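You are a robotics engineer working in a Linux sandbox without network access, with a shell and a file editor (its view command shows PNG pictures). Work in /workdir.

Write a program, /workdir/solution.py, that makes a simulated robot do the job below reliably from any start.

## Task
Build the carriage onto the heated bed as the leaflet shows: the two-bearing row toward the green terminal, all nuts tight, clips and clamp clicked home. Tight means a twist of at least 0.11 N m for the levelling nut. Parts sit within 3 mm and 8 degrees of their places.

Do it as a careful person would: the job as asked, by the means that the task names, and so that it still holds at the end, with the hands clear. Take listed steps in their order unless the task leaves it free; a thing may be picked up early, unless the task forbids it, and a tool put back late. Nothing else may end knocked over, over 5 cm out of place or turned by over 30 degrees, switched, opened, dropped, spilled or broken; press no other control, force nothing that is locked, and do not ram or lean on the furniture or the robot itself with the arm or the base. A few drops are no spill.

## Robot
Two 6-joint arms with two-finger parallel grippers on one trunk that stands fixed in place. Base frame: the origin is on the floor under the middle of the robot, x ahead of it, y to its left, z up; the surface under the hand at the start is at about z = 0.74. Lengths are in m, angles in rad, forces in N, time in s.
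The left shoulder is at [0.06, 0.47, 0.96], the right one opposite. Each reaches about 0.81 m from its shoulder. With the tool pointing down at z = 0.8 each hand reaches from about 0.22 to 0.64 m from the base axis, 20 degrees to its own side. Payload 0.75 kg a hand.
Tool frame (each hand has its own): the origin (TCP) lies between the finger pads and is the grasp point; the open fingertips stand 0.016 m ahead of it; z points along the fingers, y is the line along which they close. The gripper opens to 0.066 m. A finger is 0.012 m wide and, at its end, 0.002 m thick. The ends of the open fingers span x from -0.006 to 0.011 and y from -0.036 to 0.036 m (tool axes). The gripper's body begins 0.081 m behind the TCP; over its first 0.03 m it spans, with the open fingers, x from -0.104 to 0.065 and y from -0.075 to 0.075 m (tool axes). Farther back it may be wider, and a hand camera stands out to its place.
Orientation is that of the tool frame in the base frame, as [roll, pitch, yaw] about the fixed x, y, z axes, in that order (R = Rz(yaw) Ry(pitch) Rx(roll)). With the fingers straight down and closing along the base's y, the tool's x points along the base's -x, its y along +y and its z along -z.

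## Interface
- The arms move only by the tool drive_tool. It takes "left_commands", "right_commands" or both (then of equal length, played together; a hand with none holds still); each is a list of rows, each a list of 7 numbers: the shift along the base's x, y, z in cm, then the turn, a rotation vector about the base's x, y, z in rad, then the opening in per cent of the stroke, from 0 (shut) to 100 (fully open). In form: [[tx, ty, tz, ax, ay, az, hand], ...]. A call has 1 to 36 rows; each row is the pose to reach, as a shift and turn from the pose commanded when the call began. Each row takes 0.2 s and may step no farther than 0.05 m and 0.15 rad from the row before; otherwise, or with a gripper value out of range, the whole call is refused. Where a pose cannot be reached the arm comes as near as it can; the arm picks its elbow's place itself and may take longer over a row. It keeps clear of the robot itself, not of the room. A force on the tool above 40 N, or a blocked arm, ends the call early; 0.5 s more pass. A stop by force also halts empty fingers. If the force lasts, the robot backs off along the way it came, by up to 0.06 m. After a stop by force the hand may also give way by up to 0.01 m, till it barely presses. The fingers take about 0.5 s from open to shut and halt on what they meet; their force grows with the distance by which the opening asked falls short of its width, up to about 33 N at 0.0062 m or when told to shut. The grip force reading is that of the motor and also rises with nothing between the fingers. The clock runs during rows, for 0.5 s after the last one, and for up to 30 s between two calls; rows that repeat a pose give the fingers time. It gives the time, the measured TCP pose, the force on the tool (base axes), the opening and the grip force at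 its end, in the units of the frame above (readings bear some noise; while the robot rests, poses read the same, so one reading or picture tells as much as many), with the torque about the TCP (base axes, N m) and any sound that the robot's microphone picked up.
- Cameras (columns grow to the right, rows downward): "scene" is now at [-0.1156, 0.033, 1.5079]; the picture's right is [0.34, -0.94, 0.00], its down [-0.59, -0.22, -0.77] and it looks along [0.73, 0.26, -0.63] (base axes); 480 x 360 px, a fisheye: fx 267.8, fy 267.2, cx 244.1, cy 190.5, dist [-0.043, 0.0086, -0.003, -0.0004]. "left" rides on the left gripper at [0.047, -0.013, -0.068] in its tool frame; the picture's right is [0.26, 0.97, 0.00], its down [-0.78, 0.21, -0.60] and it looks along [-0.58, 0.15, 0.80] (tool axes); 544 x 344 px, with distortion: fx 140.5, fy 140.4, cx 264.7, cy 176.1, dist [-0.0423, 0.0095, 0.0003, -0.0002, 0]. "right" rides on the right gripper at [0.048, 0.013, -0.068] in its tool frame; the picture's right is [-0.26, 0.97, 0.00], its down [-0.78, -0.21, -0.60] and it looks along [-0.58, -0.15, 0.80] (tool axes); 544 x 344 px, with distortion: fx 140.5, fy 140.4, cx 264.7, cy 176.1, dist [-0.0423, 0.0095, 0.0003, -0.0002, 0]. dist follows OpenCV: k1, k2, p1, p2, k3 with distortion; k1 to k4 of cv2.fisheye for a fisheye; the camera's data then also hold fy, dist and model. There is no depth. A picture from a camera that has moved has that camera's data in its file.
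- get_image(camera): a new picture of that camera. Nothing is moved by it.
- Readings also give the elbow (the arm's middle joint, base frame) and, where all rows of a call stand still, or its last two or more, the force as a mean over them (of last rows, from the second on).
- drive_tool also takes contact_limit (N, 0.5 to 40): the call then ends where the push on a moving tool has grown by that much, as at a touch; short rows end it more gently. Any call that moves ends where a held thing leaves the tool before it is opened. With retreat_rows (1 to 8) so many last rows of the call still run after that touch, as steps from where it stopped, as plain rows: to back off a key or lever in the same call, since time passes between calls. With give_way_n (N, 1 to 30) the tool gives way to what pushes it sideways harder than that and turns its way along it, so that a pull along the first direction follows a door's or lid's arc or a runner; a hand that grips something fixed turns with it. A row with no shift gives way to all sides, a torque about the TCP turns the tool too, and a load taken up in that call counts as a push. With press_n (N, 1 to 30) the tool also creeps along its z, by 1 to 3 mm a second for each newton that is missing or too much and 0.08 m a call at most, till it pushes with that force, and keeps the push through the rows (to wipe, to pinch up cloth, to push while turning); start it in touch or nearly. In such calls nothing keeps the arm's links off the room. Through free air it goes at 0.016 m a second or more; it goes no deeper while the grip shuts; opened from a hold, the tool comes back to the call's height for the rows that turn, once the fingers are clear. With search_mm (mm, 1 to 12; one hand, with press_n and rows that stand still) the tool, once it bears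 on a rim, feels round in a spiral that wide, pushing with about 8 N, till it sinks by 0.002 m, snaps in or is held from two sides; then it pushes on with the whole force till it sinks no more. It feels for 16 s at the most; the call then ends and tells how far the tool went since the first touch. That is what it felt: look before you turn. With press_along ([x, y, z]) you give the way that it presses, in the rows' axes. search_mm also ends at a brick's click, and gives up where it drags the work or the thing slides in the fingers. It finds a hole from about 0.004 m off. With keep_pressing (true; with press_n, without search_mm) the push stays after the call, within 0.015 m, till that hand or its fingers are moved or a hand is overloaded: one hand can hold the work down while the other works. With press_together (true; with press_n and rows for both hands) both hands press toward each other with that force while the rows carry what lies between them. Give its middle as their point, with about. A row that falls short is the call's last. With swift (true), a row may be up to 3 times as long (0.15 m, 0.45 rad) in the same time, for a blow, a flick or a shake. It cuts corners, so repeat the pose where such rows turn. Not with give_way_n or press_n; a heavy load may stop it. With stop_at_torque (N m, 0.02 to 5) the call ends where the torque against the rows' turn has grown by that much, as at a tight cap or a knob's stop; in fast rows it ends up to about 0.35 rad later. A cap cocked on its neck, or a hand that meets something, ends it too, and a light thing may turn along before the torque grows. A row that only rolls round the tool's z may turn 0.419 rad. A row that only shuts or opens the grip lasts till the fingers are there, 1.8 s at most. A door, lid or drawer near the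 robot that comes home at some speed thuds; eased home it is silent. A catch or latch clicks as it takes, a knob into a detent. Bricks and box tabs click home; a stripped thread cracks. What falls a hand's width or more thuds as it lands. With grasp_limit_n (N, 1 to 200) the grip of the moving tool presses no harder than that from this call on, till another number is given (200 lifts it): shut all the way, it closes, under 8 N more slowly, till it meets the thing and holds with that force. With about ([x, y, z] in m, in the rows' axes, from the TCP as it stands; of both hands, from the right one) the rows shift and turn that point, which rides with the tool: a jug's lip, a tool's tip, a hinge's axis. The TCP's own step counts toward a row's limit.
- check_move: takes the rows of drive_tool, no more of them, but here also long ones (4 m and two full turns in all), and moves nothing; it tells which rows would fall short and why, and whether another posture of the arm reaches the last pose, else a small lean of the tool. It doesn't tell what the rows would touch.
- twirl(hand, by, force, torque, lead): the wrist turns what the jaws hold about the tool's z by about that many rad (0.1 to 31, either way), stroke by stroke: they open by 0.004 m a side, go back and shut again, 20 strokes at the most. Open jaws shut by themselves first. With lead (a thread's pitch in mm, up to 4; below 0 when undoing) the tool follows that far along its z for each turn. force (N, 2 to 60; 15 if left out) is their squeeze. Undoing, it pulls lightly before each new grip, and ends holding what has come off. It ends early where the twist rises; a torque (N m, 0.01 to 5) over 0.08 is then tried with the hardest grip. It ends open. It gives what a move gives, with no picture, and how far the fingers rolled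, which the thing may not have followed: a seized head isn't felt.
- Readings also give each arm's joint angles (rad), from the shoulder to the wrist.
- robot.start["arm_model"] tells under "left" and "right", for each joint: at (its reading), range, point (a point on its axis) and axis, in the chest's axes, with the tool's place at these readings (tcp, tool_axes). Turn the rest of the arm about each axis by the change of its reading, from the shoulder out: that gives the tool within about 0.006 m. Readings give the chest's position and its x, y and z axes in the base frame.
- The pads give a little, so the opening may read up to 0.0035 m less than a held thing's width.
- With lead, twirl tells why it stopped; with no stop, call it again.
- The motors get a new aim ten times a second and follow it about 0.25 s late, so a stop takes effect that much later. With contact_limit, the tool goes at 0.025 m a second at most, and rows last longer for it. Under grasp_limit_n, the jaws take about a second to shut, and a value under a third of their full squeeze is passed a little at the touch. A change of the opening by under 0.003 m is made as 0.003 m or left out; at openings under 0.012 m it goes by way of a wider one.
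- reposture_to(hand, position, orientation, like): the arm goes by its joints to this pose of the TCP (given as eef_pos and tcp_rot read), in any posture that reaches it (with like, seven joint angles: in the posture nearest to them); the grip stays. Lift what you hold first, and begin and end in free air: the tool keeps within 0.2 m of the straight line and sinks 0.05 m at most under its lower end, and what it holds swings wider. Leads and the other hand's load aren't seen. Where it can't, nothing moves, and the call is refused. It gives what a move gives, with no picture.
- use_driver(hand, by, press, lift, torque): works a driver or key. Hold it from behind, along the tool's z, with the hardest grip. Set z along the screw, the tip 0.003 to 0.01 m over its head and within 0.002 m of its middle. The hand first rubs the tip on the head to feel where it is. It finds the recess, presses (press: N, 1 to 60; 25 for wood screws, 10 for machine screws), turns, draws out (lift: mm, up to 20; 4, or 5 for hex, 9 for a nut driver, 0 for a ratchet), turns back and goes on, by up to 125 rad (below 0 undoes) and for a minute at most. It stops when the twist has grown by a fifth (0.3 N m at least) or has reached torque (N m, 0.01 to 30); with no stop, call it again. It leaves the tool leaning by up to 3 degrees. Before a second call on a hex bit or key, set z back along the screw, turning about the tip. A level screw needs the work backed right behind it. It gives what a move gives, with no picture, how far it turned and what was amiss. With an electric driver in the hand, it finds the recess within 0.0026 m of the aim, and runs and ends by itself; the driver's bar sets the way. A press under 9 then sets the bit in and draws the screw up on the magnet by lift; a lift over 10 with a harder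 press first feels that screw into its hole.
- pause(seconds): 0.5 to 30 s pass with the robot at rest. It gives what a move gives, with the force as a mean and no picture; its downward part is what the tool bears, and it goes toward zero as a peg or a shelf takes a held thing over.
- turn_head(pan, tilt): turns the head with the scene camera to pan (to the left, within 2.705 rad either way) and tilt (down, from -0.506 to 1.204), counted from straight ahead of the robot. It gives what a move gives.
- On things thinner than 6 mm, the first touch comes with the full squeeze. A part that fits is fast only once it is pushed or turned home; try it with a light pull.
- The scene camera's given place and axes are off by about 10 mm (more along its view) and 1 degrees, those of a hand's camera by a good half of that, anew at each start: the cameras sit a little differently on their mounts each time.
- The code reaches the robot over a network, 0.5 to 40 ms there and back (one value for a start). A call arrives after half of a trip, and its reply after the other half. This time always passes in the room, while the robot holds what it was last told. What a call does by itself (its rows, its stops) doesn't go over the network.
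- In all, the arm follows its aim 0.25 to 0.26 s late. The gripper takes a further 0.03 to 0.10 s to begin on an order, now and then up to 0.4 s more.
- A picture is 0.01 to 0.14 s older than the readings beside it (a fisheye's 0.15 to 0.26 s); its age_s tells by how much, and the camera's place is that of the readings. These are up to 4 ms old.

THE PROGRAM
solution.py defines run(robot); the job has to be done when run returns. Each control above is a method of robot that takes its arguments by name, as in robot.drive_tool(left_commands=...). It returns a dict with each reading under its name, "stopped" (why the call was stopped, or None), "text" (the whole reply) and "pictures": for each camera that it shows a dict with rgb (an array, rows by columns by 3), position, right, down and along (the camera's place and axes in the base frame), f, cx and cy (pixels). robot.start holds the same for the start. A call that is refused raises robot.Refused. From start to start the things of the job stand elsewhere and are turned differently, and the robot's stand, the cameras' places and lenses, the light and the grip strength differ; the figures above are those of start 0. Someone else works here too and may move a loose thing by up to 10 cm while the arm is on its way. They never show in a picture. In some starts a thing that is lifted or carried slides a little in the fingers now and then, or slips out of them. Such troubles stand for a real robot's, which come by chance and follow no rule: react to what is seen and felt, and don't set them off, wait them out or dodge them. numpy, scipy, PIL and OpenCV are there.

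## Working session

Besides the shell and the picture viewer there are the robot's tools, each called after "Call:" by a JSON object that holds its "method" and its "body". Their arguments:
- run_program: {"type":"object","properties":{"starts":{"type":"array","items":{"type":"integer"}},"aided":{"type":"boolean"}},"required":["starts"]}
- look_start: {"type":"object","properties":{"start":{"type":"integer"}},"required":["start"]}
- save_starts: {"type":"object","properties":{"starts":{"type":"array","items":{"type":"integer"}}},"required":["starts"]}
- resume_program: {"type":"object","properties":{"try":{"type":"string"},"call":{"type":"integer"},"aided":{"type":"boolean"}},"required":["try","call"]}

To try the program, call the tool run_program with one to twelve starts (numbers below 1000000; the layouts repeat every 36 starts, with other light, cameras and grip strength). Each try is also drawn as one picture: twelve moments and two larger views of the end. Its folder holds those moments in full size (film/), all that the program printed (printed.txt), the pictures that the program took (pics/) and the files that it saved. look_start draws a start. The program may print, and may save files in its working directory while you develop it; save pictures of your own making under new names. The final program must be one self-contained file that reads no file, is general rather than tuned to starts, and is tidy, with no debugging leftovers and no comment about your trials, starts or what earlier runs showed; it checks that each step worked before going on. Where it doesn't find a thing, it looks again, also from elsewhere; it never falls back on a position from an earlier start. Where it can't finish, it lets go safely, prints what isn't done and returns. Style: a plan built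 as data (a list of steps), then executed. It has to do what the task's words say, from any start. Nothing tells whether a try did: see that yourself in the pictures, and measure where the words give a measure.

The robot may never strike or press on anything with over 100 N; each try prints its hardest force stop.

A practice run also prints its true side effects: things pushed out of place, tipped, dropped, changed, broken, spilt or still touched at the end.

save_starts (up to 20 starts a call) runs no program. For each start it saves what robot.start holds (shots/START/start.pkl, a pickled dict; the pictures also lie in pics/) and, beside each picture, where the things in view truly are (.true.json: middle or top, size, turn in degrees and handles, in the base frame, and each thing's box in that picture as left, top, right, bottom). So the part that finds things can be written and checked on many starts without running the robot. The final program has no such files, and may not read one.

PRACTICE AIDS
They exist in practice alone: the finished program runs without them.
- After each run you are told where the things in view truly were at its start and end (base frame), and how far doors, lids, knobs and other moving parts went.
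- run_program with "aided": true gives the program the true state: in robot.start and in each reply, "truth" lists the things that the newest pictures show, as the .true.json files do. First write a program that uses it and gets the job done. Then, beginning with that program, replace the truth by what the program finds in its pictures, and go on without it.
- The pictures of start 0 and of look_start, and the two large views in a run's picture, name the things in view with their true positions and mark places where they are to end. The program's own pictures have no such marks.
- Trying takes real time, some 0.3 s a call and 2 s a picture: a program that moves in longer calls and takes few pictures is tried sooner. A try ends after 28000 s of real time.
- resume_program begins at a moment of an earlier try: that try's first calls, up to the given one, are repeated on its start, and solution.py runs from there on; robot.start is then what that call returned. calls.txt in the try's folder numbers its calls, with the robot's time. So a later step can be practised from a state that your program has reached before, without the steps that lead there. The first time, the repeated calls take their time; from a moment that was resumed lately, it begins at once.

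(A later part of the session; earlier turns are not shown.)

View /tmp/m.png

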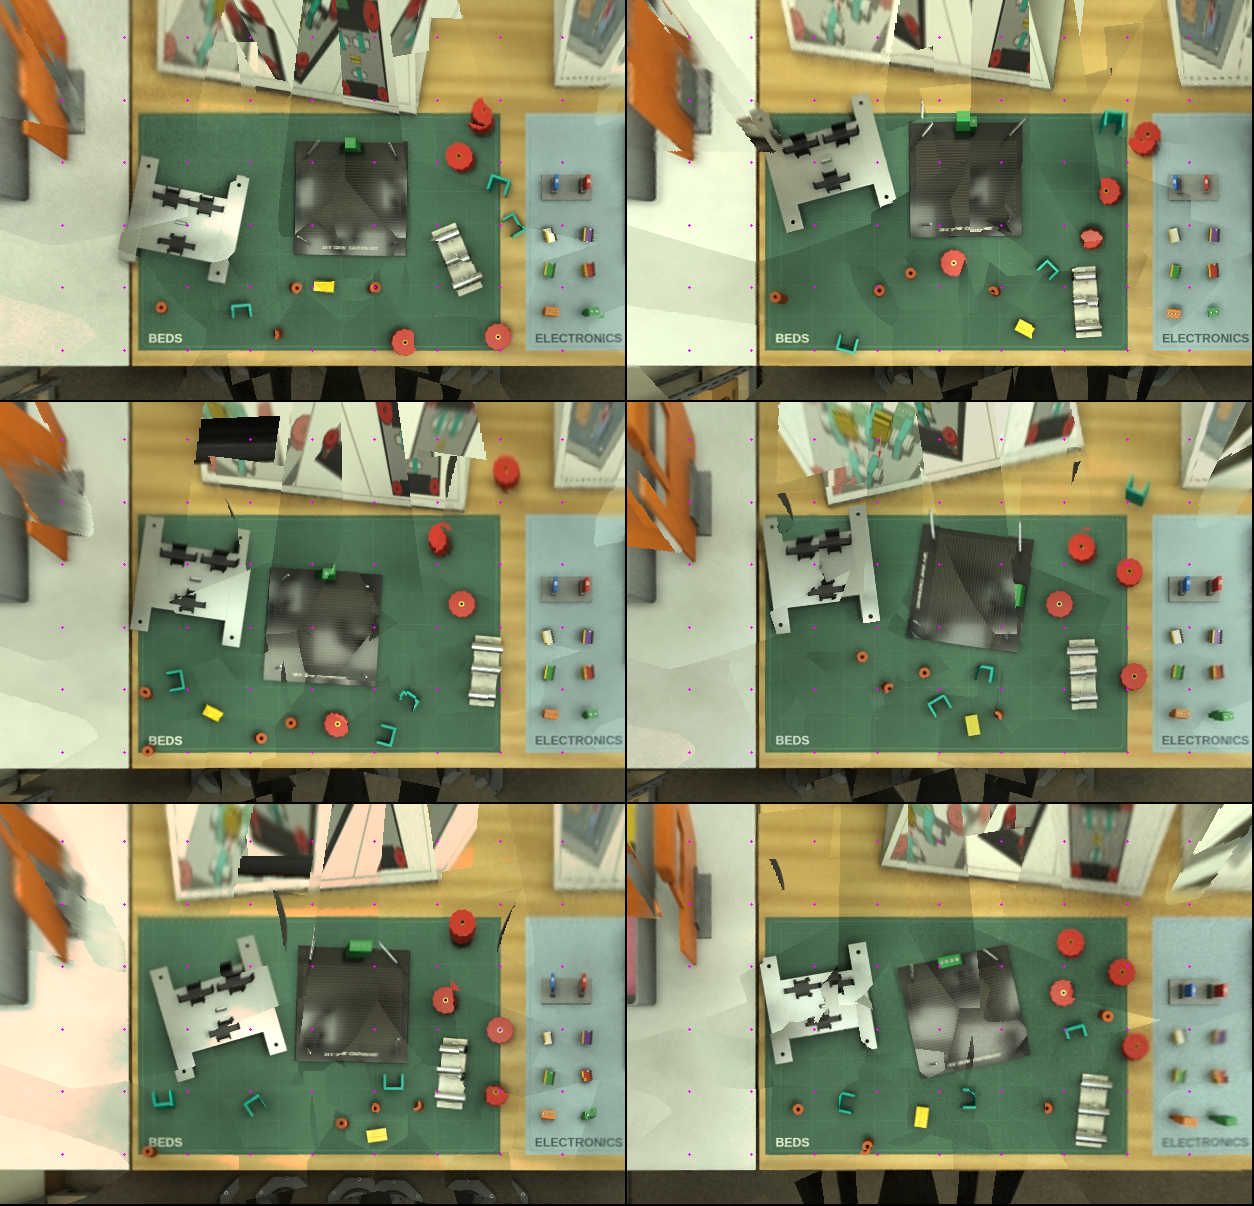

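```bash
cd /workdir; ls; wc -l src/*.py dev/*.py; cat build.py; cat src/a_geometry.py
```

```text
build.py
dev
lay.py
pics
runs
shots
solution.py
src
start0
tl.py
   124 src/a_geometry.py
   278 src/b_pictures.py
   317 src/c_parts.py
   166 src/d_arm.py
    72 dev/base.py
    13 dev/cache.py
    16 dev/cam.py
    15 dev/ck.py
    36 dev/e1.py
    34 dev/e10.py
    28 dev/e11.py
    17 dev/e12.py
    26 dev/e13.py
    22 dev/e14.py
    30 dev/e15.py
    35 dev/e16.py
    33 dev/e17.py
    14 dev/e2.py
    17 dev/e3.py
    32 dev/e4.py
    17 dev/e5.py
    17 dev/e6.py
    35 dev/e7.py
    28 dev/e8.py
    21 dev/e9.py
    10 dev/fake.py
    84 dev/gridba.py
    34 dev/harness.py
    42 dev/kfit.py
    26 dev/lay2.py
    67 dev/m.py
    17 dev/mont.py
    14 dev/ortho.py
    17 dev/t_b.py
    21 dev/t_b2.py
    11 dev/t_c.py
    24 dev/t_cal.py
    16 dev/t_k2.py
    31 dev/t_k3.py
    14 dev/t_m.py
    20 dev/t_p.py
    35 dev/t_q.py
    24 dev/t_q2.py
    20 dev/t_q3.py
    11 dev/t_q4.py
    27 dev/t_s.py
    14 dev/t_s2.py
    13 dev/t_v.py
    41 dev/vis.py
    46 dev/x.py
  2122 total
import sys,glob,base64
# build.py [experiment.py [checkpoint.pkl]]
parts=[open(f).read().strip('\n') for f in sorted(glob.glob('/workdir/src/*.py'))]
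if len(sys.argv)>1:
    parts.append(open('/workdir/dev/harness.py').read())
    if '/e' in sys.argv[1]: parts.append(open('/workdir/dev/x.py').read())
    parts.append('CK=%r'%(base64.b64encode(open(sys.argv[2],'rb').read()) if len(sys.argv)>2 else None))
    parts.append(open(sys.argv[1]).read())
open('/workdir/solution.py','w').write('\n\n\n'.join(parts)+'\n')
compile(open('/workdir/solution.py').read(),'solution.py','exec')
import cv2
import numpy as np
from scipy.ndimage import gaussian_filter1d
from scipy.optimize import least_squares
from scipy.spatial.transform import Rotation

# ---------------------------------------------------------------- geometry

TABLE = 0.74
UP = np.array([0.0, 0.0, 1.0])
DOWN = np.diag([-1.0, 1.0, -1.0])          # tool axes with the fingers straight down


def rot_z(a):
    c, s = np.cos(a), np.sin(a)
    return np.array([[c, -s, 0], [s, c, 0], [0, 0, 1.0]])


def rot_y(a):
    c, s = np.cos(a), np.sin(a)
    return np.array([[c, 0, s], [0, 1.0, 0], [-s, 0, c]])


def rot_of(vector):
    return cv2.Rodrigues(np.asarray(vector, float))[0]


def vector_of(R):
    return Rotation.from_matrix(R).as_rotvec()


def wrap(a, period=2 * np.pi):
    return (a + period / 2) % period - period / 2


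def norm(v):
    return np.linalg.norm(v, axis=-1)


def heading(a):
    return np.array([np.cos(a), np.sin(a), 0.0])


class Pose:
    """A place p and axes R (as columns); `a @ b` chains poses or maps points."""

    def __init__(self, p=(0, 0, 0), R=None):
        self.p = np.array(p, float)
        self.R = np.eye(3) if R is None else np.array(R, float)

    def __matmul__(self, other):
        if isinstance(other, Pose):
            return Pose(self.p + self.R @ other.p, self.R @ other.R)
        return np.asarray(other, float) @ self.R.T + self.p

    def inv(self):
        return Pose(-self.R.T @ self.p, self.R.T)

    def shifted(self, d):
        return Pose(self.p + d, self.R)

    def raised(self, h):
        return Pose(self.p + h * UP, self.R)

    def turned(self, vector, about=None):
        Q = rot_of(vector)
        about = self.p if about is None else np.asarray(about, float)
        return Pose(about + Q @ (self.p - about), Q @ self.R)

    def toward(self, other, share):
        turn = rot_of(share * vector_of(other.R @ self.R.T))
        return Pose(self.p + share * (other.p - self.p), turn @ self.R)

    @property
    def yaw(self):
        return np.arctan2(self.R[1, 0], self.R[0, 0])


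def flat(x, y, yaw=0.0, z=TABLE):
    return Pose((x, y, z), rot_z(yaw))


def tool_pose(p, yaw, lean=0.0, toward=None):
    """Fingers down at p, the camera looking along yaw, the tips leaning toward a heading."""
    toward = yaw if toward is None else toward
    return Pose(p, rot_of(lean * heading(toward - np.pi / 2)) @ rot_z(yaw) @ DOWN)


# ---------------------------------------------------------------- arm kinematics

SHOULDER = {"left": np.array([0.06, 0.47, 0.96]), "right": np.array([0.06, -0.47, 0.96])}
UPPER_ARM, FOREARM, HAND = np.array([0.0595, 0.0, 0.3]), 0.3, 0.1998
JOINT_LOW = np.array([-3.05, -1.81, 0.40, -3.05, -1.83, -3.05])
JOINT_HIGH = np.array([3.05, 1.22, 3.10, 3.05, 2.19, 3.05])


def forward(side, q):
    upper = rot_z(q[0]) @ rot_y(q[1])
    fore = upper @ rot_y(q[2])
    R = fore @ rot_z(q[3]) @ rot_y(q[4]) @ rot_z(q[5])
    return Pose(SHOULDER[side] + upper @ UPPER_ARM + fore[:, 2] * FOREARM + R[:, 2] * HAND, R)


def inverse(side, pose):
    """Joint angles (elbow up, wrist bent down) for a tool pose, or None."""
    w = pose.p - pose.R[:, 2] * HAND - SHOULDER[side]
    upper, crank = norm(UPPER_ARM), np.arctan2(UPPER_ARM[0], UPPER_ARM[2])
    c = (w @ w - upper ** 2 - FOREARM ** 2) / (2 * upper * FOREARM)
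    if abs(c) > 1:
        return None
    bend = np.arccos(c)
    waist = np.arctan2(w[1], w[0])
    lift = (np.arctan2(norm(w[:2]), w[2]) - crank
            - np.arctan2(FOREARM * np.sin(bend), upper + FOREARM * c))
    M = (rot_z(waist) @ rot_y(lift + bend + crank)).T @ pose.R
    return np.array([waist, lift, bend + crank, np.arctan2(M[1, 2], M[0, 2]),
                     np.arccos(np.clip(M[2, 2], -1, 1)), np.arctan2(M[2, 1], -M[2, 0])])


def read_pose(reply, side):
    R = Rotation.from_euler("xyz", reply[side + "_tcp_rot"]).as_matrix()
    return Pose(reply[side + "_eef_pos"], R)
```

```bash
cd /workdir; cat src/b_pictures.py
```

```text
# ---------------------------------------------------------------- pictures

MAT_SIZE = np.array([0.38, 0.58])
GRID_STEP, GRID_MARGIN = 0.05, 0.0046
MAT_COLOUR = np.array([78.0, 114.0, 84.0])


def given_pose(picture):
    u, _, v = np.linalg.svd(np.array([picture[k] for k in ("right", "down", "along")], float).T)
    return Pose(picture["position"], u @ v)


class Shot:
    """A picture with its lens and the camera's pose."""

    def __init__(self, picture, pose=None, joints=None):
        self.raw = picture["rgb"].astype(np.float32)
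        self.rgb = self.raw
        self.pose = pose or given_pose(picture)
        self.joints = joints
        self.fisheye = picture["model"] == "fisheye"
        self.f = np.array([picture["f"], picture["fy"]], float)
        self.c = np.array([picture["cx"], picture["cy"]], float) - 0.5
        self.dist = np.array(picture["dist"], float)
        self.size = np.array(self.raw.shape[1::-1])
        self.hidden = np.zeros(self.raw.shape[:2], bool)

    def project(self, points, pose=None):
        pose = pose or self.pose
        c = (points - pose.p) @ pose.R
        n = np.clip(c[..., :2] / np.maximum(c[..., 2:], 1e-4), -4, 4)
        k, r2 = self.dist, (n * n).sum(-1, keepdims=True) + 1e-12
        if self.fisheye:
            a = np.arctan(np.sqrt(r2))
            n = n * a * (1 + k[0] * a ** 2 + k[1] * a ** 4 + k[2] * a ** 6 + k[3] * a ** 8) / np.sqrt(r2)
        else:
            p = k[[3, 2]]
            n = n * (1 + k[0] * r2 + k[1] * r2 ** 2 + 2 * (n * p).sum(-1, keepdims=True)) + p * r2
        return n * self.f + self.c

    def rays(self, uv):
        K = np.array([[self.f[0], 0, self.c[0]], [0, self.f[1], self.c[1]], [0, 0, 1]])
        uv = np.asarray(uv, float).reshape(-1, 1, 2)
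        if self.fisheye:
            n = cv2.fisheye.undistortPoints(uv, K, self.dist)
        else:
            n = cv2.undistortPointsIter(uv, K, self.dist, None, None, (3, 40, 1e-7))
        return np.c_[n.reshape(-1, 2), np.ones(len(uv))] @ self.pose.R.T

    def on_plane(self, uv, z):
        d = self.rays(uv)
        return self.pose.p + d * (z - self.pose.p[2]) / np.minimum(d[:, 2:], -1e-3)

    def inside(self, uv, margin=2):
        return ((uv > margin) & (uv < self.size - 1 - margin)).all(-1)

    def hide(self, points):
        """Mark what a convex body covers."""
        points = points[((points - self.pose.p) @ self.pose.R)[:, 2] > 0.004]
        mask, hull = self.hidden.astype(np.uint8), cv2.convexHull(np.round(self.project(points)).astype(np.int32))
        self.hidden = cv2.polylines(cv2.fillConvexPoly(mask, hull, 1), [hull], True, 1, 5) > 0

    def shows(self, points):
        uv = self.project(points)
        u, v = np.moveaxis(np.clip(np.round(uv), 0, self.size - 1).astype(int), -1, 0)
        return self.inside(uv) & ~self.hidden[v, u] & ((points - self.pose.p) @ self.pose.R[:, 2] > 0.01)

    @staticmethod
    def sample(image, uv):
        flat_uv = uv.reshape(-1, 2).astype(np.float32)
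        count = len(flat_uv)
        padded = np.zeros((count // 512 + 1, 512, 2), np.float32)
        padded.reshape(-1, 2)[:count] = flat_uv
        out = cv2.remap(image, padded, None, cv2.INTER_LINEAR, borderMode=cv2.BORDER_REPLICATE)
        return out.reshape((-1,) + image.shape[2:])[:count].reshape(uv.shape[:-1] + image.shape[2:])

    def profiles(self, image, ends, reach, along=8):
        """Mean profiles of an image across short pieces of line, `ends` being (n, 2, 3)."""
        share = (np.arange(along)[:, None] + 0.5) / along
        uv = self.project(ends[:, :1] + share * (ends[:, 1:] - ends[:, :1]))
        way = uv[:, -1] - uv[:, 0]
        normal = way[:, ::-1] * [-1, 1] / (norm(way)[:, None] + 1e-9)
        offsets = np.arange(-reach - 3, reach + 3.01, 0.5)
        spots = uv[:, :, None] + normal[:, None, None] * offsets[:, None]
        return self.sample(image, spots).mean(1), offsets, normal

    def balance(self, mat):
        """Scale the colours so that the mat has its reference colour; False if it is hardly seen."""
        x, y = np.meshgrid(np.arange(0.02, 0.37, 0.006), np.arange(0.02, 0.57, 0.006))
        uv = self.project(mat @ np.c_[x.ravel(), y.ravel(), 0 * x.ravel()])
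        uv = uv[self.inside(uv)]
        colours = self.sample(cv2.GaussianBlur(self.raw, (0, 0), 1.5), uv)
        r, g, b = colours.T
        green = colours[(g > 1.08 * r) & (g > 1.05 * b) & (g > 35) & (g < 2.4 * r) & (b > 0.55 * r)]
        if len(green) < 60:
            return False
        gain = (MAT_COLOUR / np.median(green, 0)).astype(np.float32)
        self.rgb = self.raw * (gain + (gain.max() - gain) * np.clip((self.raw - 235) / 15, 0, 1))
        return True

    def mat_mask(self):
        smooth = cv2.GaussianBlur(self.rgb, (0, 0), 1.2) / MAT_COLOUR.astype(np.float32) + 0.02
        r, g, b = smooth.transpose(2, 0, 1)
        return (np.abs(r / g - 1) < 0.16) & (np.abs(b / g - 1) < 0.14) & (g > 0.5) & (g < 1.6)


def peaks(response, offsets):
    """Sub-pixel offset, height and index of each row's peak, and whether it is a true peak."""
    rows = np.arange(len(response))
    j = 6 + np.argmax(response[:, 6:-6], 1)
    a, b, c = response[rows, j - 1], response[rows, j], response[rows, j + 1]
    shift = 0.25 * (a - c) / np.minimum(a - 2 * b + c, -1e-9)
    return offsets[j] + np.clip(shift, -0.25, 0.25), b, j, (b >= a) & (b >= c)


def pieces(a, b, length):
    """The line from a to b cut into pieces of about that length, as (n, 2, 3)."""
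    points = np.linspace(a, b, max(1, int(round(norm(np.subtract(b, a)) / length))) + 1)
    return np.stack([points[:-1], points[1:]], 1)


def outline(corners, length):
    return np.concatenate([pieces(a, b, length) for a, b in zip(corners, np.roll(corners, -1, 0))])


class Marks:
    """Where pieces of a model's lines were found in one picture."""

    def __init__(self, shot, points, world, offset, normal, weight=1.0):
        self.shot, self.points, self.normal = shot, points, normal
        self.weight = np.broadcast_to(weight, offset.shape)
        self.uv = shot.project(world) + offset[:, None] * normal

    def errors(self, pose, camera=None):
        miss = self.shot.project(pose @ self.points, camera) - self.uv
        return (miss * self.normal).sum(1) * self.weight


def solve(errors, x, spread, scale, rounds=6):
    """Robust Gauss-Newton; x has a prior of that spread around zero."""
    x = np.array(x, float)
    for _ in range(rounds):
        r = errors(x)
        J = np.stack([(errors(x + 1e-5 * e) - r) / 1e-5 for e in np.eye(len(x))], 1)
        w = 1 / (1 + (r / scale) ** 2) / scale ** 2
        H = J.T @ (J * w[:, None]) + np.diag(1 / np.square(spread))
        step = np.linalg.solve(H, -J.T @ (r * w) - x / np.square(spread))
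        x += step
        if np.abs(step).max() < 1e-5:
            break
    return x, np.linalg.inv(H)


# ---------------------------------------------------------------- the mat as a gauge for the arms

MAT_BORDER = outline(np.array([[0, 0, 0], [1, 0, 0], [1, 1, 0], [0, 1, 0]]) * [*MAT_SIZE, 0], 0.02)
MAT_GRID = np.concatenate(
    [pieces((x, 0.0171, 0), (x, 0.5671, 0), 0.025) for x in GRID_MARGIN + GRID_STEP * np.arange(1, 8)]
    + [pieces((0.0171, y, 0), (0.3671, y, 0), 0.025) for y in GRID_MARGIN + GRID_STEP * np.arange(1, 12)])


def in_view(shot, pose, ends, farthest, shortest=5):
    world = pose @ ends
    uv = shot.project(world)
    keep = (shot.inside(uv, 4).all(1) & (norm(world.mean(1) - shot.pose.p) < farthest)
            & (norm(uv[:, 1] - uv[:, 0]) > shortest))
    return ends[keep], world[keep]


def border_marks(shot, mat, reach):
    """The mat's edge against the wooden table."""
    ends, world = in_view(shot, mat, MAT_BORDER, 0.45, 3)
    colours, offsets, normal = shot.profiles(shot.rgb, world, reach)
    inward = shot.project(world.mean(1) * 0.99 + 0.01 * (mat @ [*MAT_SIZE / 2, 0])) - shot.project(world.mean(1))
    flip = (inward * normal).sum(1) > 0
    colours[flip], normal[flip] = colours[flip, ::-1], -normal[flip]
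    r, g, b = np.moveaxis(colours + 1, 2, 0)
    is_mat = (g > 1.2 * r) & (g > 1.15 * b) & (g > 50)
    is_wood = (r > 1.05 * g) & (r < 1.6 * g) & (g > 1.25 * b) & (r > 120)
    response = gaussian_filter1d(r, 1.5, order=1) * np.roll(is_mat, 6, 1) * np.roll(is_wood, -5, 1)
    offset, height, _, found = peaks(response, offsets)
    k = found & (height > 4)
    return Marks(shot, ends[k].mean(1), world[k].mean(1), offset[k], normal[k], 0.4)


def grid_marks(shot, mat, reach):
    """The faint lines printed on the mat."""
    if not hasattr(shot, "ridges"):
        clear = cv2.erode(shot.mat_mask().astype(np.uint8), np.ones((5, 5))).astype(np.float32)
        level = np.log(shot.rgb.sum(2) + 10)
        around = cv2.GaussianBlur(level * clear, (0, 0), 3.5) / (cv2.GaussianBlur(clear, (0, 0), 3.5) + 1e-6)
        shot.ridges = np.dstack([(level - around) * clear, clear])
    ends, world = in_view(shot, mat, MAT_GRID, 0.26, 8)
    both, offsets, normal = shot.profiles(shot.ridges, world, reach, 24)
    offset, height, j, found = peaks(gaussian_filter1d(both[..., 0], 1.8), offsets)
    clear = np.take_along_axis(both[..., 1], j[:, None] + np.arange(-4, 5), 1).min(1) > 0.75
    k = found & clear & (height > 0.005)
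    return Marks(shot, ends[k].mean(1), world[k].mean(1), offset[k], normal[k], np.minimum(height[k] / 0.02, 1))


def find_mat(shot):
    """The mat's pose from a scene picture, to a centimetre or two, or None."""
    step = 0.004
    x, y = np.meshgrid(np.arange(0.1, 0.9, step), np.arange(-0.6, 0.6, step), indexing="ij")
    r, g, b = np.moveaxis(shot.sample(shot.raw, shot.project(np.dstack([x, y, 0 * x + TABLE]))), 2, 0)
    green = ((g > 1.12 * r) & (g > 1.08 * b) & (g > 35)).astype(np.float32)
    best = (0.2, None)
    size = np.round(MAT_SIZE / step).astype(int)
    for yaw in np.radians(np.arange(-12, 13, 2)):
        turn = cv2.getRotationMatrix2D((green.shape[1] / 2, green.shape[0] / 2), -np.degrees(yaw), 1)
        turned = cv2.warpAffine(green, turn, green.shape[::-1])
        fill = cv2.matchTemplate(turned, np.ones(size, np.float32), cv2.TM_CCORR) / size.prod()
        if fill.max() > best[0]:
            rows, cols = np.nonzero(fill > 0.997 * fill.max())
            col, row = cv2.invertAffineTransform(turn) @ [cols.mean(), rows.mean(), 1]
            best = (fill.max(), flat(0.1 + (row - 0.5) * step, -0.6 + (col - 0.5) * step, yaw))
    return best[1]


class Calibration:
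    """An arm's joint offsets, its sag, its stand's lean and its camera's seat on the hand."""

    SPREAD = np.r_[0.02, 0.01, 0.01, 0.05, 0.05, 0.05, [0.008] * 3, 0.005, 0.005, 0.012,
                   0.005, 0.005, [0.002] * 3, 0.003, 0.003]

    def __init__(self, side, picture, tool):
        self.side, self.nominal = side, tool.inv() @ given_pose(picture)
        self.set(np.zeros(len(self.SPREAD)))

    def set(self, x):
        self.x = x
        self.mount = Pose(self.nominal.p + self.nominal.R @ x[9:12], self.nominal.R @ rot_of(x[6:9]))
        self.stand = Pose().turned([x[12], x[13], 0], SHOULDER[self.side]).shifted(x[14:17])

    def offsets(self, q):
        load = np.sin([q[1] + 0.2, q[1] + q[2]])
        return self.x[:6] + [0, self.x[17] * load[0], self.x[18] * load[1], 0, 0, 0]

    def tool(self, joints):
        return self.stand @ forward(self.side, joints + self.offsets(joints))

    def camera(self, joints):
        return self.tool(joints) @ self.mount

    def joints_for(self, pose):
        q = inverse(self.side, self.stand.inv() @ pose)
        return None if q is None else q - self.offsets(q)


def calibrate(rigs, shots, rough_mat, reaches=(45, 25, 12, 6, 5, 3, 2, 2)):
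    """Fit the arms' calibrations and the mat's pose to the mat's lines; gives the mat and the share that fits."""
    spread = np.concatenate([rig.SPREAD for rig in rigs] + [[0.03, 0.03, 0.05]])

    def unpack(x):
        for rig, part in zip(rigs, np.split(x[:-3], len(rigs))):
            rig.set(part)
        return flat(*(rough_mat.p[:2] + x[-3:-1]), rough_mat.yaw + x[-1])

    def errors(x):
        mat = unpack(x)
        return np.concatenate([m.errors(mat, rig.camera(m.shot.joints)) for rig, m in marks])

    x = np.concatenate([rig.x for rig in rigs] + [np.zeros(3)])
    for reach in reaches:
        mat, marks = unpack(x), []
        for rig in rigs:
            for shot in shots[rig.side]:
                shot.pose = rig.camera(shot.joints)
                if reach > 10:
                    shot.balance(mat)
                marks.append((rig, border_marks(shot, mat, reach)))
                if reach < 6:
                    marks.append((rig, grid_marks(shot, mat, reach)))
        x, covariance = solve(errors, x, spread, max(0.25, reach / 10), 4)
    good = np.abs(errors(x)) < 0.5
    return unpack(x), good.mean() if good.sum() > 200 else 0.0, covariance
```

```bash
cd /workdir; cat src/c_parts.py
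```

```text
# ---------------------------------------------------------------- shapes of the small parts

def prism(section, low, high, axis=2, tone=1.0):
    """Faces (corners in mm, tone) of an anticlockwise section drawn out along an axis."""
    rings = [np.roll(np.c_[section, np.full(len(section), z)], axis + 1, 1) for z in (low, high)]
    sides = [np.array([rings[0][i - 1], rings[0][i], rings[1][i], rings[1][i - 1]]) for i in range(len(section))]
    return [(face, tone) for face in [rings[0][::-1], rings[1]] + sides]


def disc(radius, count=16, lobes=0.0):
    a = np.arange(count) * 2 * np.pi / count
    return np.c_[np.cos(a), np.sin(a)] * (radius + lobes * np.cos(12 * a))[:, None]


def rectangle(x0, x1, y0, y1):
    return np.array([[x0, y0], [x1, y0], [x1, y1], [x0, y1]], float)


def cloud(faces, step=3.0):
    """Points (m) along the faces' edges and diagonals."""
    lines = [(a, b) for face, _ in faces for i, a in enumerate(face) for b in (face[i - 1], face.mean(0))]
    points = np.concatenate([np.linspace(a, b, int(norm(b - a) / step) + 2) for a, b in lines])
    return points[np.unique(np.round(points / step * 1.5), axis=0, return_index=True)[1]] / 1000


def redness(rgb):
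    r, g, b = np.moveaxis(rgb, -1, 0)
    return r - 1.35 * g


def tealness(rgb):
    r, g, b = np.moveaxis(rgb, -1, 0)
    return np.minimum((g + b) / 2 - 1.45 * r, 4 * g - 3.6 * b)


def yellowness(rgb):
    r, g, b = np.moveaxis(rgb, -1, 0)
    return np.minimum(r, 3 * g - 2 * r) - 1.5 * b


def greyness(rgb):
    r, g, b = np.moveaxis(rgb, -1, 0)
    return 4 * np.minimum(b - 0.76 * g, r - 0.84 * g)


class Kind:
    """A kind of small part: its faces and colour, and the ways it can lie on the table."""

    def __init__(self, name, count, colour, faces, marks, rests):
        self.name, self.count, self.colour = name, count, colour
        self.points = cloud(faces)
        self.radius = norm(self.points).max()
        self.rests = [Pose((0, 0, TABLE - (self.points @ R[2]).min()), R) for R in map(rot_of, rests)]
        self.layers = np.r_[np.zeros(len(faces)), np.ones(len(marks))]
        faces, tones = zip(*(faces + marks))
        self.corners = np.concatenate(faces) / 1000
        self.splits = np.cumsum([len(face) for face in faces])[:-1]
        self.middles = np.array([face.mean(0) for face in faces]) / 1000
        normals = np.array([np.cross(face, np.roll(face, -1, 0)).sum(0) for face in faces])
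        self.normals = normals / norm(normals)[:, None]
        shades = np.eye(len(faces)) if colour is greyness else np.c_[np.ones(len(faces)), self.normals] * np.c_[list(tones)]
        self.paints = np.pad(np.c_[np.ones(len(faces)), shades], ((1, 0), (0, 0))).astype(np.float32)

    def draw(self, shot, pose, corner, size, fine=4):
        """The part in a window of a picture: per pixel its cover, then the terms of its shading."""
        rays = self.middles - pose.inv() @ shot.pose.p
        uv = np.round(((shot.project(pose @ self.corners) - corner + 0.5) * fine - 0.5) * 16).astype(np.int32)
        outlines = np.split(uv, self.splits)
        labels = np.zeros((size[1] * fine, size[0] * fine), np.uint8)
        for i in np.argsort(self.layers - norm(rays)):
            if rays[i] @ self.normals[i] < 0:
                cv2.fillPoly(labels, [outlines[i]], int(i) + 1, cv2.LINE_8, 4)
        return cv2.resize(self.paints.take(labels, 0), tuple(size), interpolation=cv2.INTER_AREA)


QUARTER = np.pi / 2
CLIP_SECTION = np.array([[14.5, -12], [14.5, 12], [-14.5, 12], [-14.5, -12], [-13, -12], [-11, -10], [-11, 8],
                         [11, 8], [11, -10], [13, -12]])
SPACER = Kind("spacer", 4, redness, prism(disc(7.5), -9, 9), prism(disc(2.75, 8), -9, 9, tone=0.1)[:2],
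              [(0, 0, 0), (0, QUARTER, 0)])
NUT = Kind("nut", 4, redness, prism(disc(7), -8.5, -1.5) + prism(disc(18.9, 24), -1.5, 8.5),
           prism(disc(4, 8), -8.5, 8.5, tone=0.0)[:2], [(0, 0, 0), (0, np.pi, 0)])
BEARING = Kind("bearing", 3, greyness, prism(disc(7.5), -22.5, 22.5, 0), prism(disc(6, 8), -22.5, 22.5, 0, 0.0)[:2],
               [(0, 0, 0), (0, QUARTER, 0)])
CLIP = Kind("clip", 3, tealness, prism(CLIP_SECTION, -7, 7, 0), [],
            [(0, QUARTER, 0), (0, 0, 0), (0, np.pi, 0), (QUARTER, 0, 0)])
CLAMP = Kind("clamp", 1, yellowness, prism(rectangle(-15, 15, -6, 6), -9, 9),
             prism(rectangle(-9, 9, -3.5, 3.5), -9, 0, tone=0.4)[:1] + prism(rectangle(-15, 15, -1.5, 1.5), 0, 9, tone=0.4)[1:2]
             + prism(rectangle(-1.5, 1.5, 2, 9), -15, 15, 0, 0.4)[:2],
             [(QUARTER, 0, 0), (0, 0, 0), (0, np.pi, 0), (0, QUARTER, 0)])
KINDS = [NUT, SPACER, CLIP, CLAMP, BEARING]


# ---------------------------------------------------------------- finding the small parts

def blurred(image, sigma):
    return cv2.GaussianBlur(image.astype(np.float32), (0, 0), sigma).reshape(image.shape)


class Window:
    """The surroundings of a part in one picture, to be compared with drawings of it."""

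    def __init__(self, kind, shot, pose, blur, margin):
        uv = shot.project(pose @ kind.corners)
        margin = int(margin * shot.f[0] / norm(pose.p - shot.pose.p) + 3)
        self.kind, self.shot, self.blur = kind, shot, blur
        self.corner = np.clip(np.floor(uv.min(0)) - margin, 0, shot.size - 4).astype(int)
        end = np.clip(np.ceil(uv.max(0)) + margin + 1, self.corner + 4, shot.size).astype(int)
        self.size, cut = end - self.corner, np.s_[self.corner[1]:end[1], self.corner[0]:end[0]]
        hull = cv2.convexHull(np.round(uv - self.corner).astype(np.int32))
        inner = cv2.fillConvexPoly(np.zeros(self.size[::-1], np.uint8), hull, 1)
        score = kind.colour(shot.rgb[cut])
        if kind is BEARING:
            self.image, around, seen = shot.rgb[cut], cv2.erode(1 - inner, np.ones((3, 3))), ~shot.hidden[cut]
        else:
            self.image, around = score[..., None], cv2.dilate(score, np.ones((3, 3))) < 0
            seen = ~shot.hidden[cut] | (cv2.erode(score, np.ones((3, 3))) > 12)
        weight = [blurred(around[..., None] * a, 2) + 1e-3 * blurred(around[..., None] * a, 9) for a in (self.image, 1)]
        self.back = weight[0] / (weight[1] + 1e-9)
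        self.shown = (seen * inner).sum() / max(cv2.contourArea(hull), inner.sum(), 1)
        self.used = (seen & (cv2.polylines(inner, [hull], True, 1, 2 * margin) > 0))[..., None]
        self.energy = (self.compare(self.back) ** 2).sum()
        self.scale = np.sqrt(self.energy + 20 * self.used.sum() + 1)

    def compare(self, drawn):
        return blurred((np.maximum(drawn, 0) - np.maximum(self.image, 0)) * self.used, self.blur).ravel()

    def errors(self, pose):
        drawn = blurred(self.kind.draw(self.shot, pose, self.corner, self.size), 0.7 if self.kind is BEARING else 1.0)
        behind = (1 - drawn[..., :1]) * self.back
        used = self.used[..., 0] & (drawn[..., 0] > 0.3)
        A = drawn[used, 1:].astype(float)
        shading = np.linalg.solve(A.T @ A + 0.5 * np.eye(A.shape[1]), A.T @ (self.image - behind)[used])
        return self.compare(drawn[..., 1:] @ shading + behind) / self.scale

    def agreement(self, pose):
        return (self.energy / self.scale ** 2 - (self.errors(pose) ** 2).sum()) / max(self.energy / self.scale ** 2, 0.7)


def match(kind, shots, pose, motions, stages=((2.0, 0.008), (1.2, 0.005), (0.7, 0.003), (0.7, 0.003))):
    """Move the pose by the motions (rows of shift and turn) until the drawn part fits; gives it and the fit, 0 to 1."""
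    def moved(x):
        twist = x @ motions
        return pose.turned(twist[3:]).shifted(twist[:3])

    windows = []
    for blur, margin in stages:
        windows = [w for w in (Window(kind, s, pose, blur, margin) for s in shots) if w.shown > 0.3]
        if not windows:
            return pose, 0.0

        def errors(x):
            return np.concatenate([w.errors(moved(x)) for w in windows])

        steps = np.eye(len(motions)) * 0.0005 * blur / (norm(motions[:, :3]) + kind.radius * norm(motions[:, 3:]))
        J = np.stack([(errors(e) - errors(-e)) / 2 for e in steps], 1)
        x = np.linalg.solve(J.T @ J + 1e-5 * np.eye(len(steps)), -J.T @ errors(0 * steps[0]))
        pose = moved(np.clip(x, -4, 4) @ steps)
    return pose, np.median([w.agreement(pose) for w in windows])


def clearest(shots, point, radius, count, farthest=0.3):
    """The nearest pictures that show a ball round the point."""
    ball = point + radius * np.r_[np.eye(3), -np.eye(3)[:2], np.zeros((1, 3))]
    near = [s for s in shots if norm(s.pose.p - point) < farthest and s.shows(ball).all()]
    return sorted(near, key=lambda s: norm(s.pose.p - point))[:count]


def on_table_motions(kind, pose):
    spins = kind in (SPACER, NUT) and abs(pose.R[2, 2]) > 0.9 or kind is BEARING and abs(pose.R[2, 0]) > 0.9
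    return np.eye(6)[[0, 1] if spins else [0, 1, 5]]


def recognise(kind, shots, spot, rests):
    """The best fitting pose of a part near a spot, and its fit."""
    shots = clearest(shots, np.r_[spot, rests[0].p[2]], 0.7 * kind.radius, 4)
    if not shots:
        return None, 0.0
    tried = []
    for rest in rests:
        turns = 1 if len(on_table_motions(kind, rest)) == 2 else 16
        poses = [flat(*spot, a, 0) @ rest for a in np.arange(turns) * 2 * np.pi / turns]
        windows = [Window(kind, s, poses[0], 1.5, 0.012) for s in shots]
        poses.sort(key=lambda pose: -sum(w.agreement(pose) for w in windows))
        tried += [match(kind, shots, pose, on_table_motions(kind, rest)) for pose in poses[:4]]
    return max(tried, key=lambda t: t[1])


class Map:
    """A grid over the table, for pictures laid flat on a level plane."""

    STEP = 0.002
    X, Y = np.meshgrid(np.arange(0.16, 0.84, STEP), np.arange(-0.56, 0.56, STEP), indexing="ij")
    XY = np.dstack([X, Y])

    @staticmethod
    def mosaic(shots, z, farthest=0.3):
        """Each cell's median colour over the pictures that show it; the mat's colour where none does."""
        points, layers = np.dstack([Map.XY, 0 * Map.X + z]), []
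        for shot in shots:
            near = norm(points - shot.pose.p) < min(farthest, 2.2 * (shot.pose.p[2] - z))
            near[near] = shot.shows(points[near])
            layers.append(np.full(points.shape, 999, np.float32))
            layers[-1][near] = shot.sample(shot.rgb, shot.project(points[near]))
        layers = np.sort(layers, 0)
        count = (layers < 999).sum(0)[None]
        middle = sum(np.take_along_axis(layers, i, 0)[0] for i in ((count - 1) // 2, count // 2)) / 2
        return np.where(count[0] > 0, middle, MAT_COLOUR).astype(np.float32), count[0, ..., 0] > 0


def find_parts(kind, shots, mosaic, region, known, rests=None, least=0.8):
    """Poses of the parts of a kind that lie in a region of the map, apart from known ones; best first."""
    blobs = cv2.GaussianBlur(np.clip(kind.colour(mosaic), 0, 30), (0, 0), 0.55 * kind.radius / Map.STEP) * region
    for point, radius in known:
        blobs[norm(Map.XY - point[:2]) < radius] = 0
    found = []
    for _ in range(kind.count + 6):
        if blobs.max() < (14 if kind is NUT else 2.5):
            break
        spot = Map.XY.reshape(-1, 2)[np.argmax(blobs)]
        blobs[norm(Map.XY - spot) < 1.5 * kind.radius] = 0
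        pose, fit = recognise(kind, shots, spot, rests or kind.rests[:1])
        if fit > least and all(norm((pose.p - other.p)[:2]) > 0.8 * kind.radius for other, _ in found):
            found.append((pose, fit))
    return sorted(found, key=lambda t: -t[1])


# ---------------------------------------------------------------- the bed, the plate and the bearings' rack

SCREWS = np.array([[-0.07, -0.07, 0], [0.07, -0.07, 0], [0.07, 0.07, 0], [-0.07, 0.07, 0]])
CRADLES = np.array([[-0.03, 0.03, 0], [0.03, 0.03, 0], [0, -0.03, 0]])
TERMINAL = rectangle(-15, 15, 70, 82)
H_OUTLINE = np.array([[57, -47.5], [57, -83], [83, -83], [83, 83], [57, 83], [57, 47.5]])
CROSS_OUTLINE = np.array([[10, -11], [10, -4], [26, -4], [26, 4], [10, 4], [10, 11]])


def greenness(rgb):
    r, g, b = np.moveaxis(rgb, -1, 0)
    return np.minimum(g - 1.7 * b, g - 1.5 * r)


def lightness(rgb):
    return np.clip(greyness(rgb) / 20, 0, 1) * np.clip((rgb[..., 1] - 85) / 25, 0, 1)


def darkness(rgb):
    return np.clip(greyness(rgb) / 8 + 0.5, 0, 1) * np.clip((115 - rgb[..., 1]) / 25, 0, 1)


class Board:
    """A flat thing: patches (outline in mm, colour test, weight) to find it by, and edges to fit it by."""

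    def __init__(self, name, top, patches, edges):
        self.name, self.top, self.patches = name, top, patches
        self.edges = np.concatenate([outline(np.c_[corners, np.full(len(corners), z)] / 1000, 0.012) for corners, z in edges])

    def locate(self, mosaic, region):
        """The best matching place in a mosaic, and how well it matches (0 to 1)."""
        tests = {test: test(mosaic).clip(0, 1).astype(np.float32) for _, test, _ in self.patches}
        best, half = (None, 0.0), 68
        for yaw in np.radians(np.arange(0, 360, 4)):
            stencils = {test: np.zeros((2 * half + 1,) * 2, np.float32) for test in tests}
            for corners, test, weight in self.patches:
                cells = (corners @ rot_z(yaw)[:2, :2].T / 1000 / Map.STEP + half)[:, ::-1]
                cv2.fillPoly(stencils[test], [np.round(cells * 16).astype(np.int32)], weight, cv2.LINE_8, 4)
            total = sum(stencil.clip(0).sum() for stencil in stencils.values())
            fit = sum(cv2.filter2D(tests[t], -1, stencils[t], borderType=cv2.BORDER_CONSTANT) for t in tests) * region / total
            if fit.max() > best[1]:
                best = (flat(*Map.XY.reshape(-1, 2)[np.argmax(fit)], yaw, self.top), fit.max())
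        return best

    def marks(self, shot, pose, reach):
        """Where the picture shows the edges that face away from the camera or lie right under it."""
        ends, world = in_view(shot, pose, self.edges, 0.26, 3)
        outward = np.cross(world[:, 1] - world[:, 0], pose.R[:, 2])
        facing = ((shot.pose.p - world[:, 0]) * outward).sum(1) / norm(outward) / norm(shot.pose.p - world[:, 0])
        keep = shot.shows(world).all(1)
        ends, world, facing = ends[keep], world[keep], facing[keep]
        colours, offsets, normal = shot.profiles(np.sqrt(shot.rgb + 10), world, reach)
        offset, height, _, found = peaks(norm(gaussian_filter1d(colours, 1.5, axis=1, order=1)), offsets)
        weight = np.minimum(height / 0.6, 1) * np.where(facing < 0.1, 1, 0.25)
        k = found & (height > 0.2)
        return Marks(shot, ends[k].mean(1), world[k].mean(1), offset[k], normal[k], weight[k])

    def fit(self, shots, pose, spread, reaches=(9, 5, 3, 2)):
        """Refine a pose within a spread (shift, turn); gives it and the share of the edges in view that fit."""
        def moved(x):
            return pose.turned(x[3:]).shifted(x[:3])

        def errors(x):
            return np.concatenate([m.errors(moved(x)) for m in marks])

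        x = np.zeros(6)
        for reach in reaches:
            marks = [self.marks(shot, moved(x), reach) for shot in shots]
            if sum(len(m.uv) for m in marks) < 12:
                return pose, 0.0
            x, self.cov = solve(errors, x, np.maximum(spread, 1e-6), max(0.3, reach / 8), 4)
        self.last = marks
        expected = sum(shot.shows(in_view(shot, moved(x), self.edges, 0.26, 3)[1]).all(1).sum() for shot in shots)
        return moved(x), (np.abs(errors(x)) < 0.6).sum() / expected


PLATE_OUTLINE = np.r_[H_OUTLINE, -H_OUTLINE]
CRADLE_OUTLINES = [np.r_[CROSS_OUTLINE, -CROSS_OUTLINE] + 1000 * c[:2] for c in CRADLES]
BED = Board("bed", TABLE + 0.003,
            [(rectangle(-96, 96, -96, 96), darkness, -1), (rectangle(-90, 90, -90, 90), darkness, 1), (TERMINAL, greenness, 10)],
            [(rectangle(-90, 90, -90, 90), 0)])
PLATE = Board("plate", TABLE + 0.0172,
              [(rectangle(-89, 89, -89, 89), lightness, -0.5), (PLATE_OUTLINE, lightness, 1)]
              + [(c, lightness, -2) for c in CRADLE_OUTLINES] + [(c, darkness, 4) for c in CRADLE_OUTLINES],
              [(PLATE_OUTLINE, 0)])
RACK = Board("rack", TABLE + 0.0045,
             [(rectangle(-68, 68, -34, 34), lightness, -1), (rectangle(-56, 56, -20, 20), lightness, 1)]
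             + [(rectangle(x - 7, x + 7, -22, 22), lightness, 1) for x in (-40, 0, 40)],
             [(rectangle(-56, 56, -20, 20), 0)])
LEVEL = np.array([0.01, 0.01, 0, 0, 0, 0.1])
```

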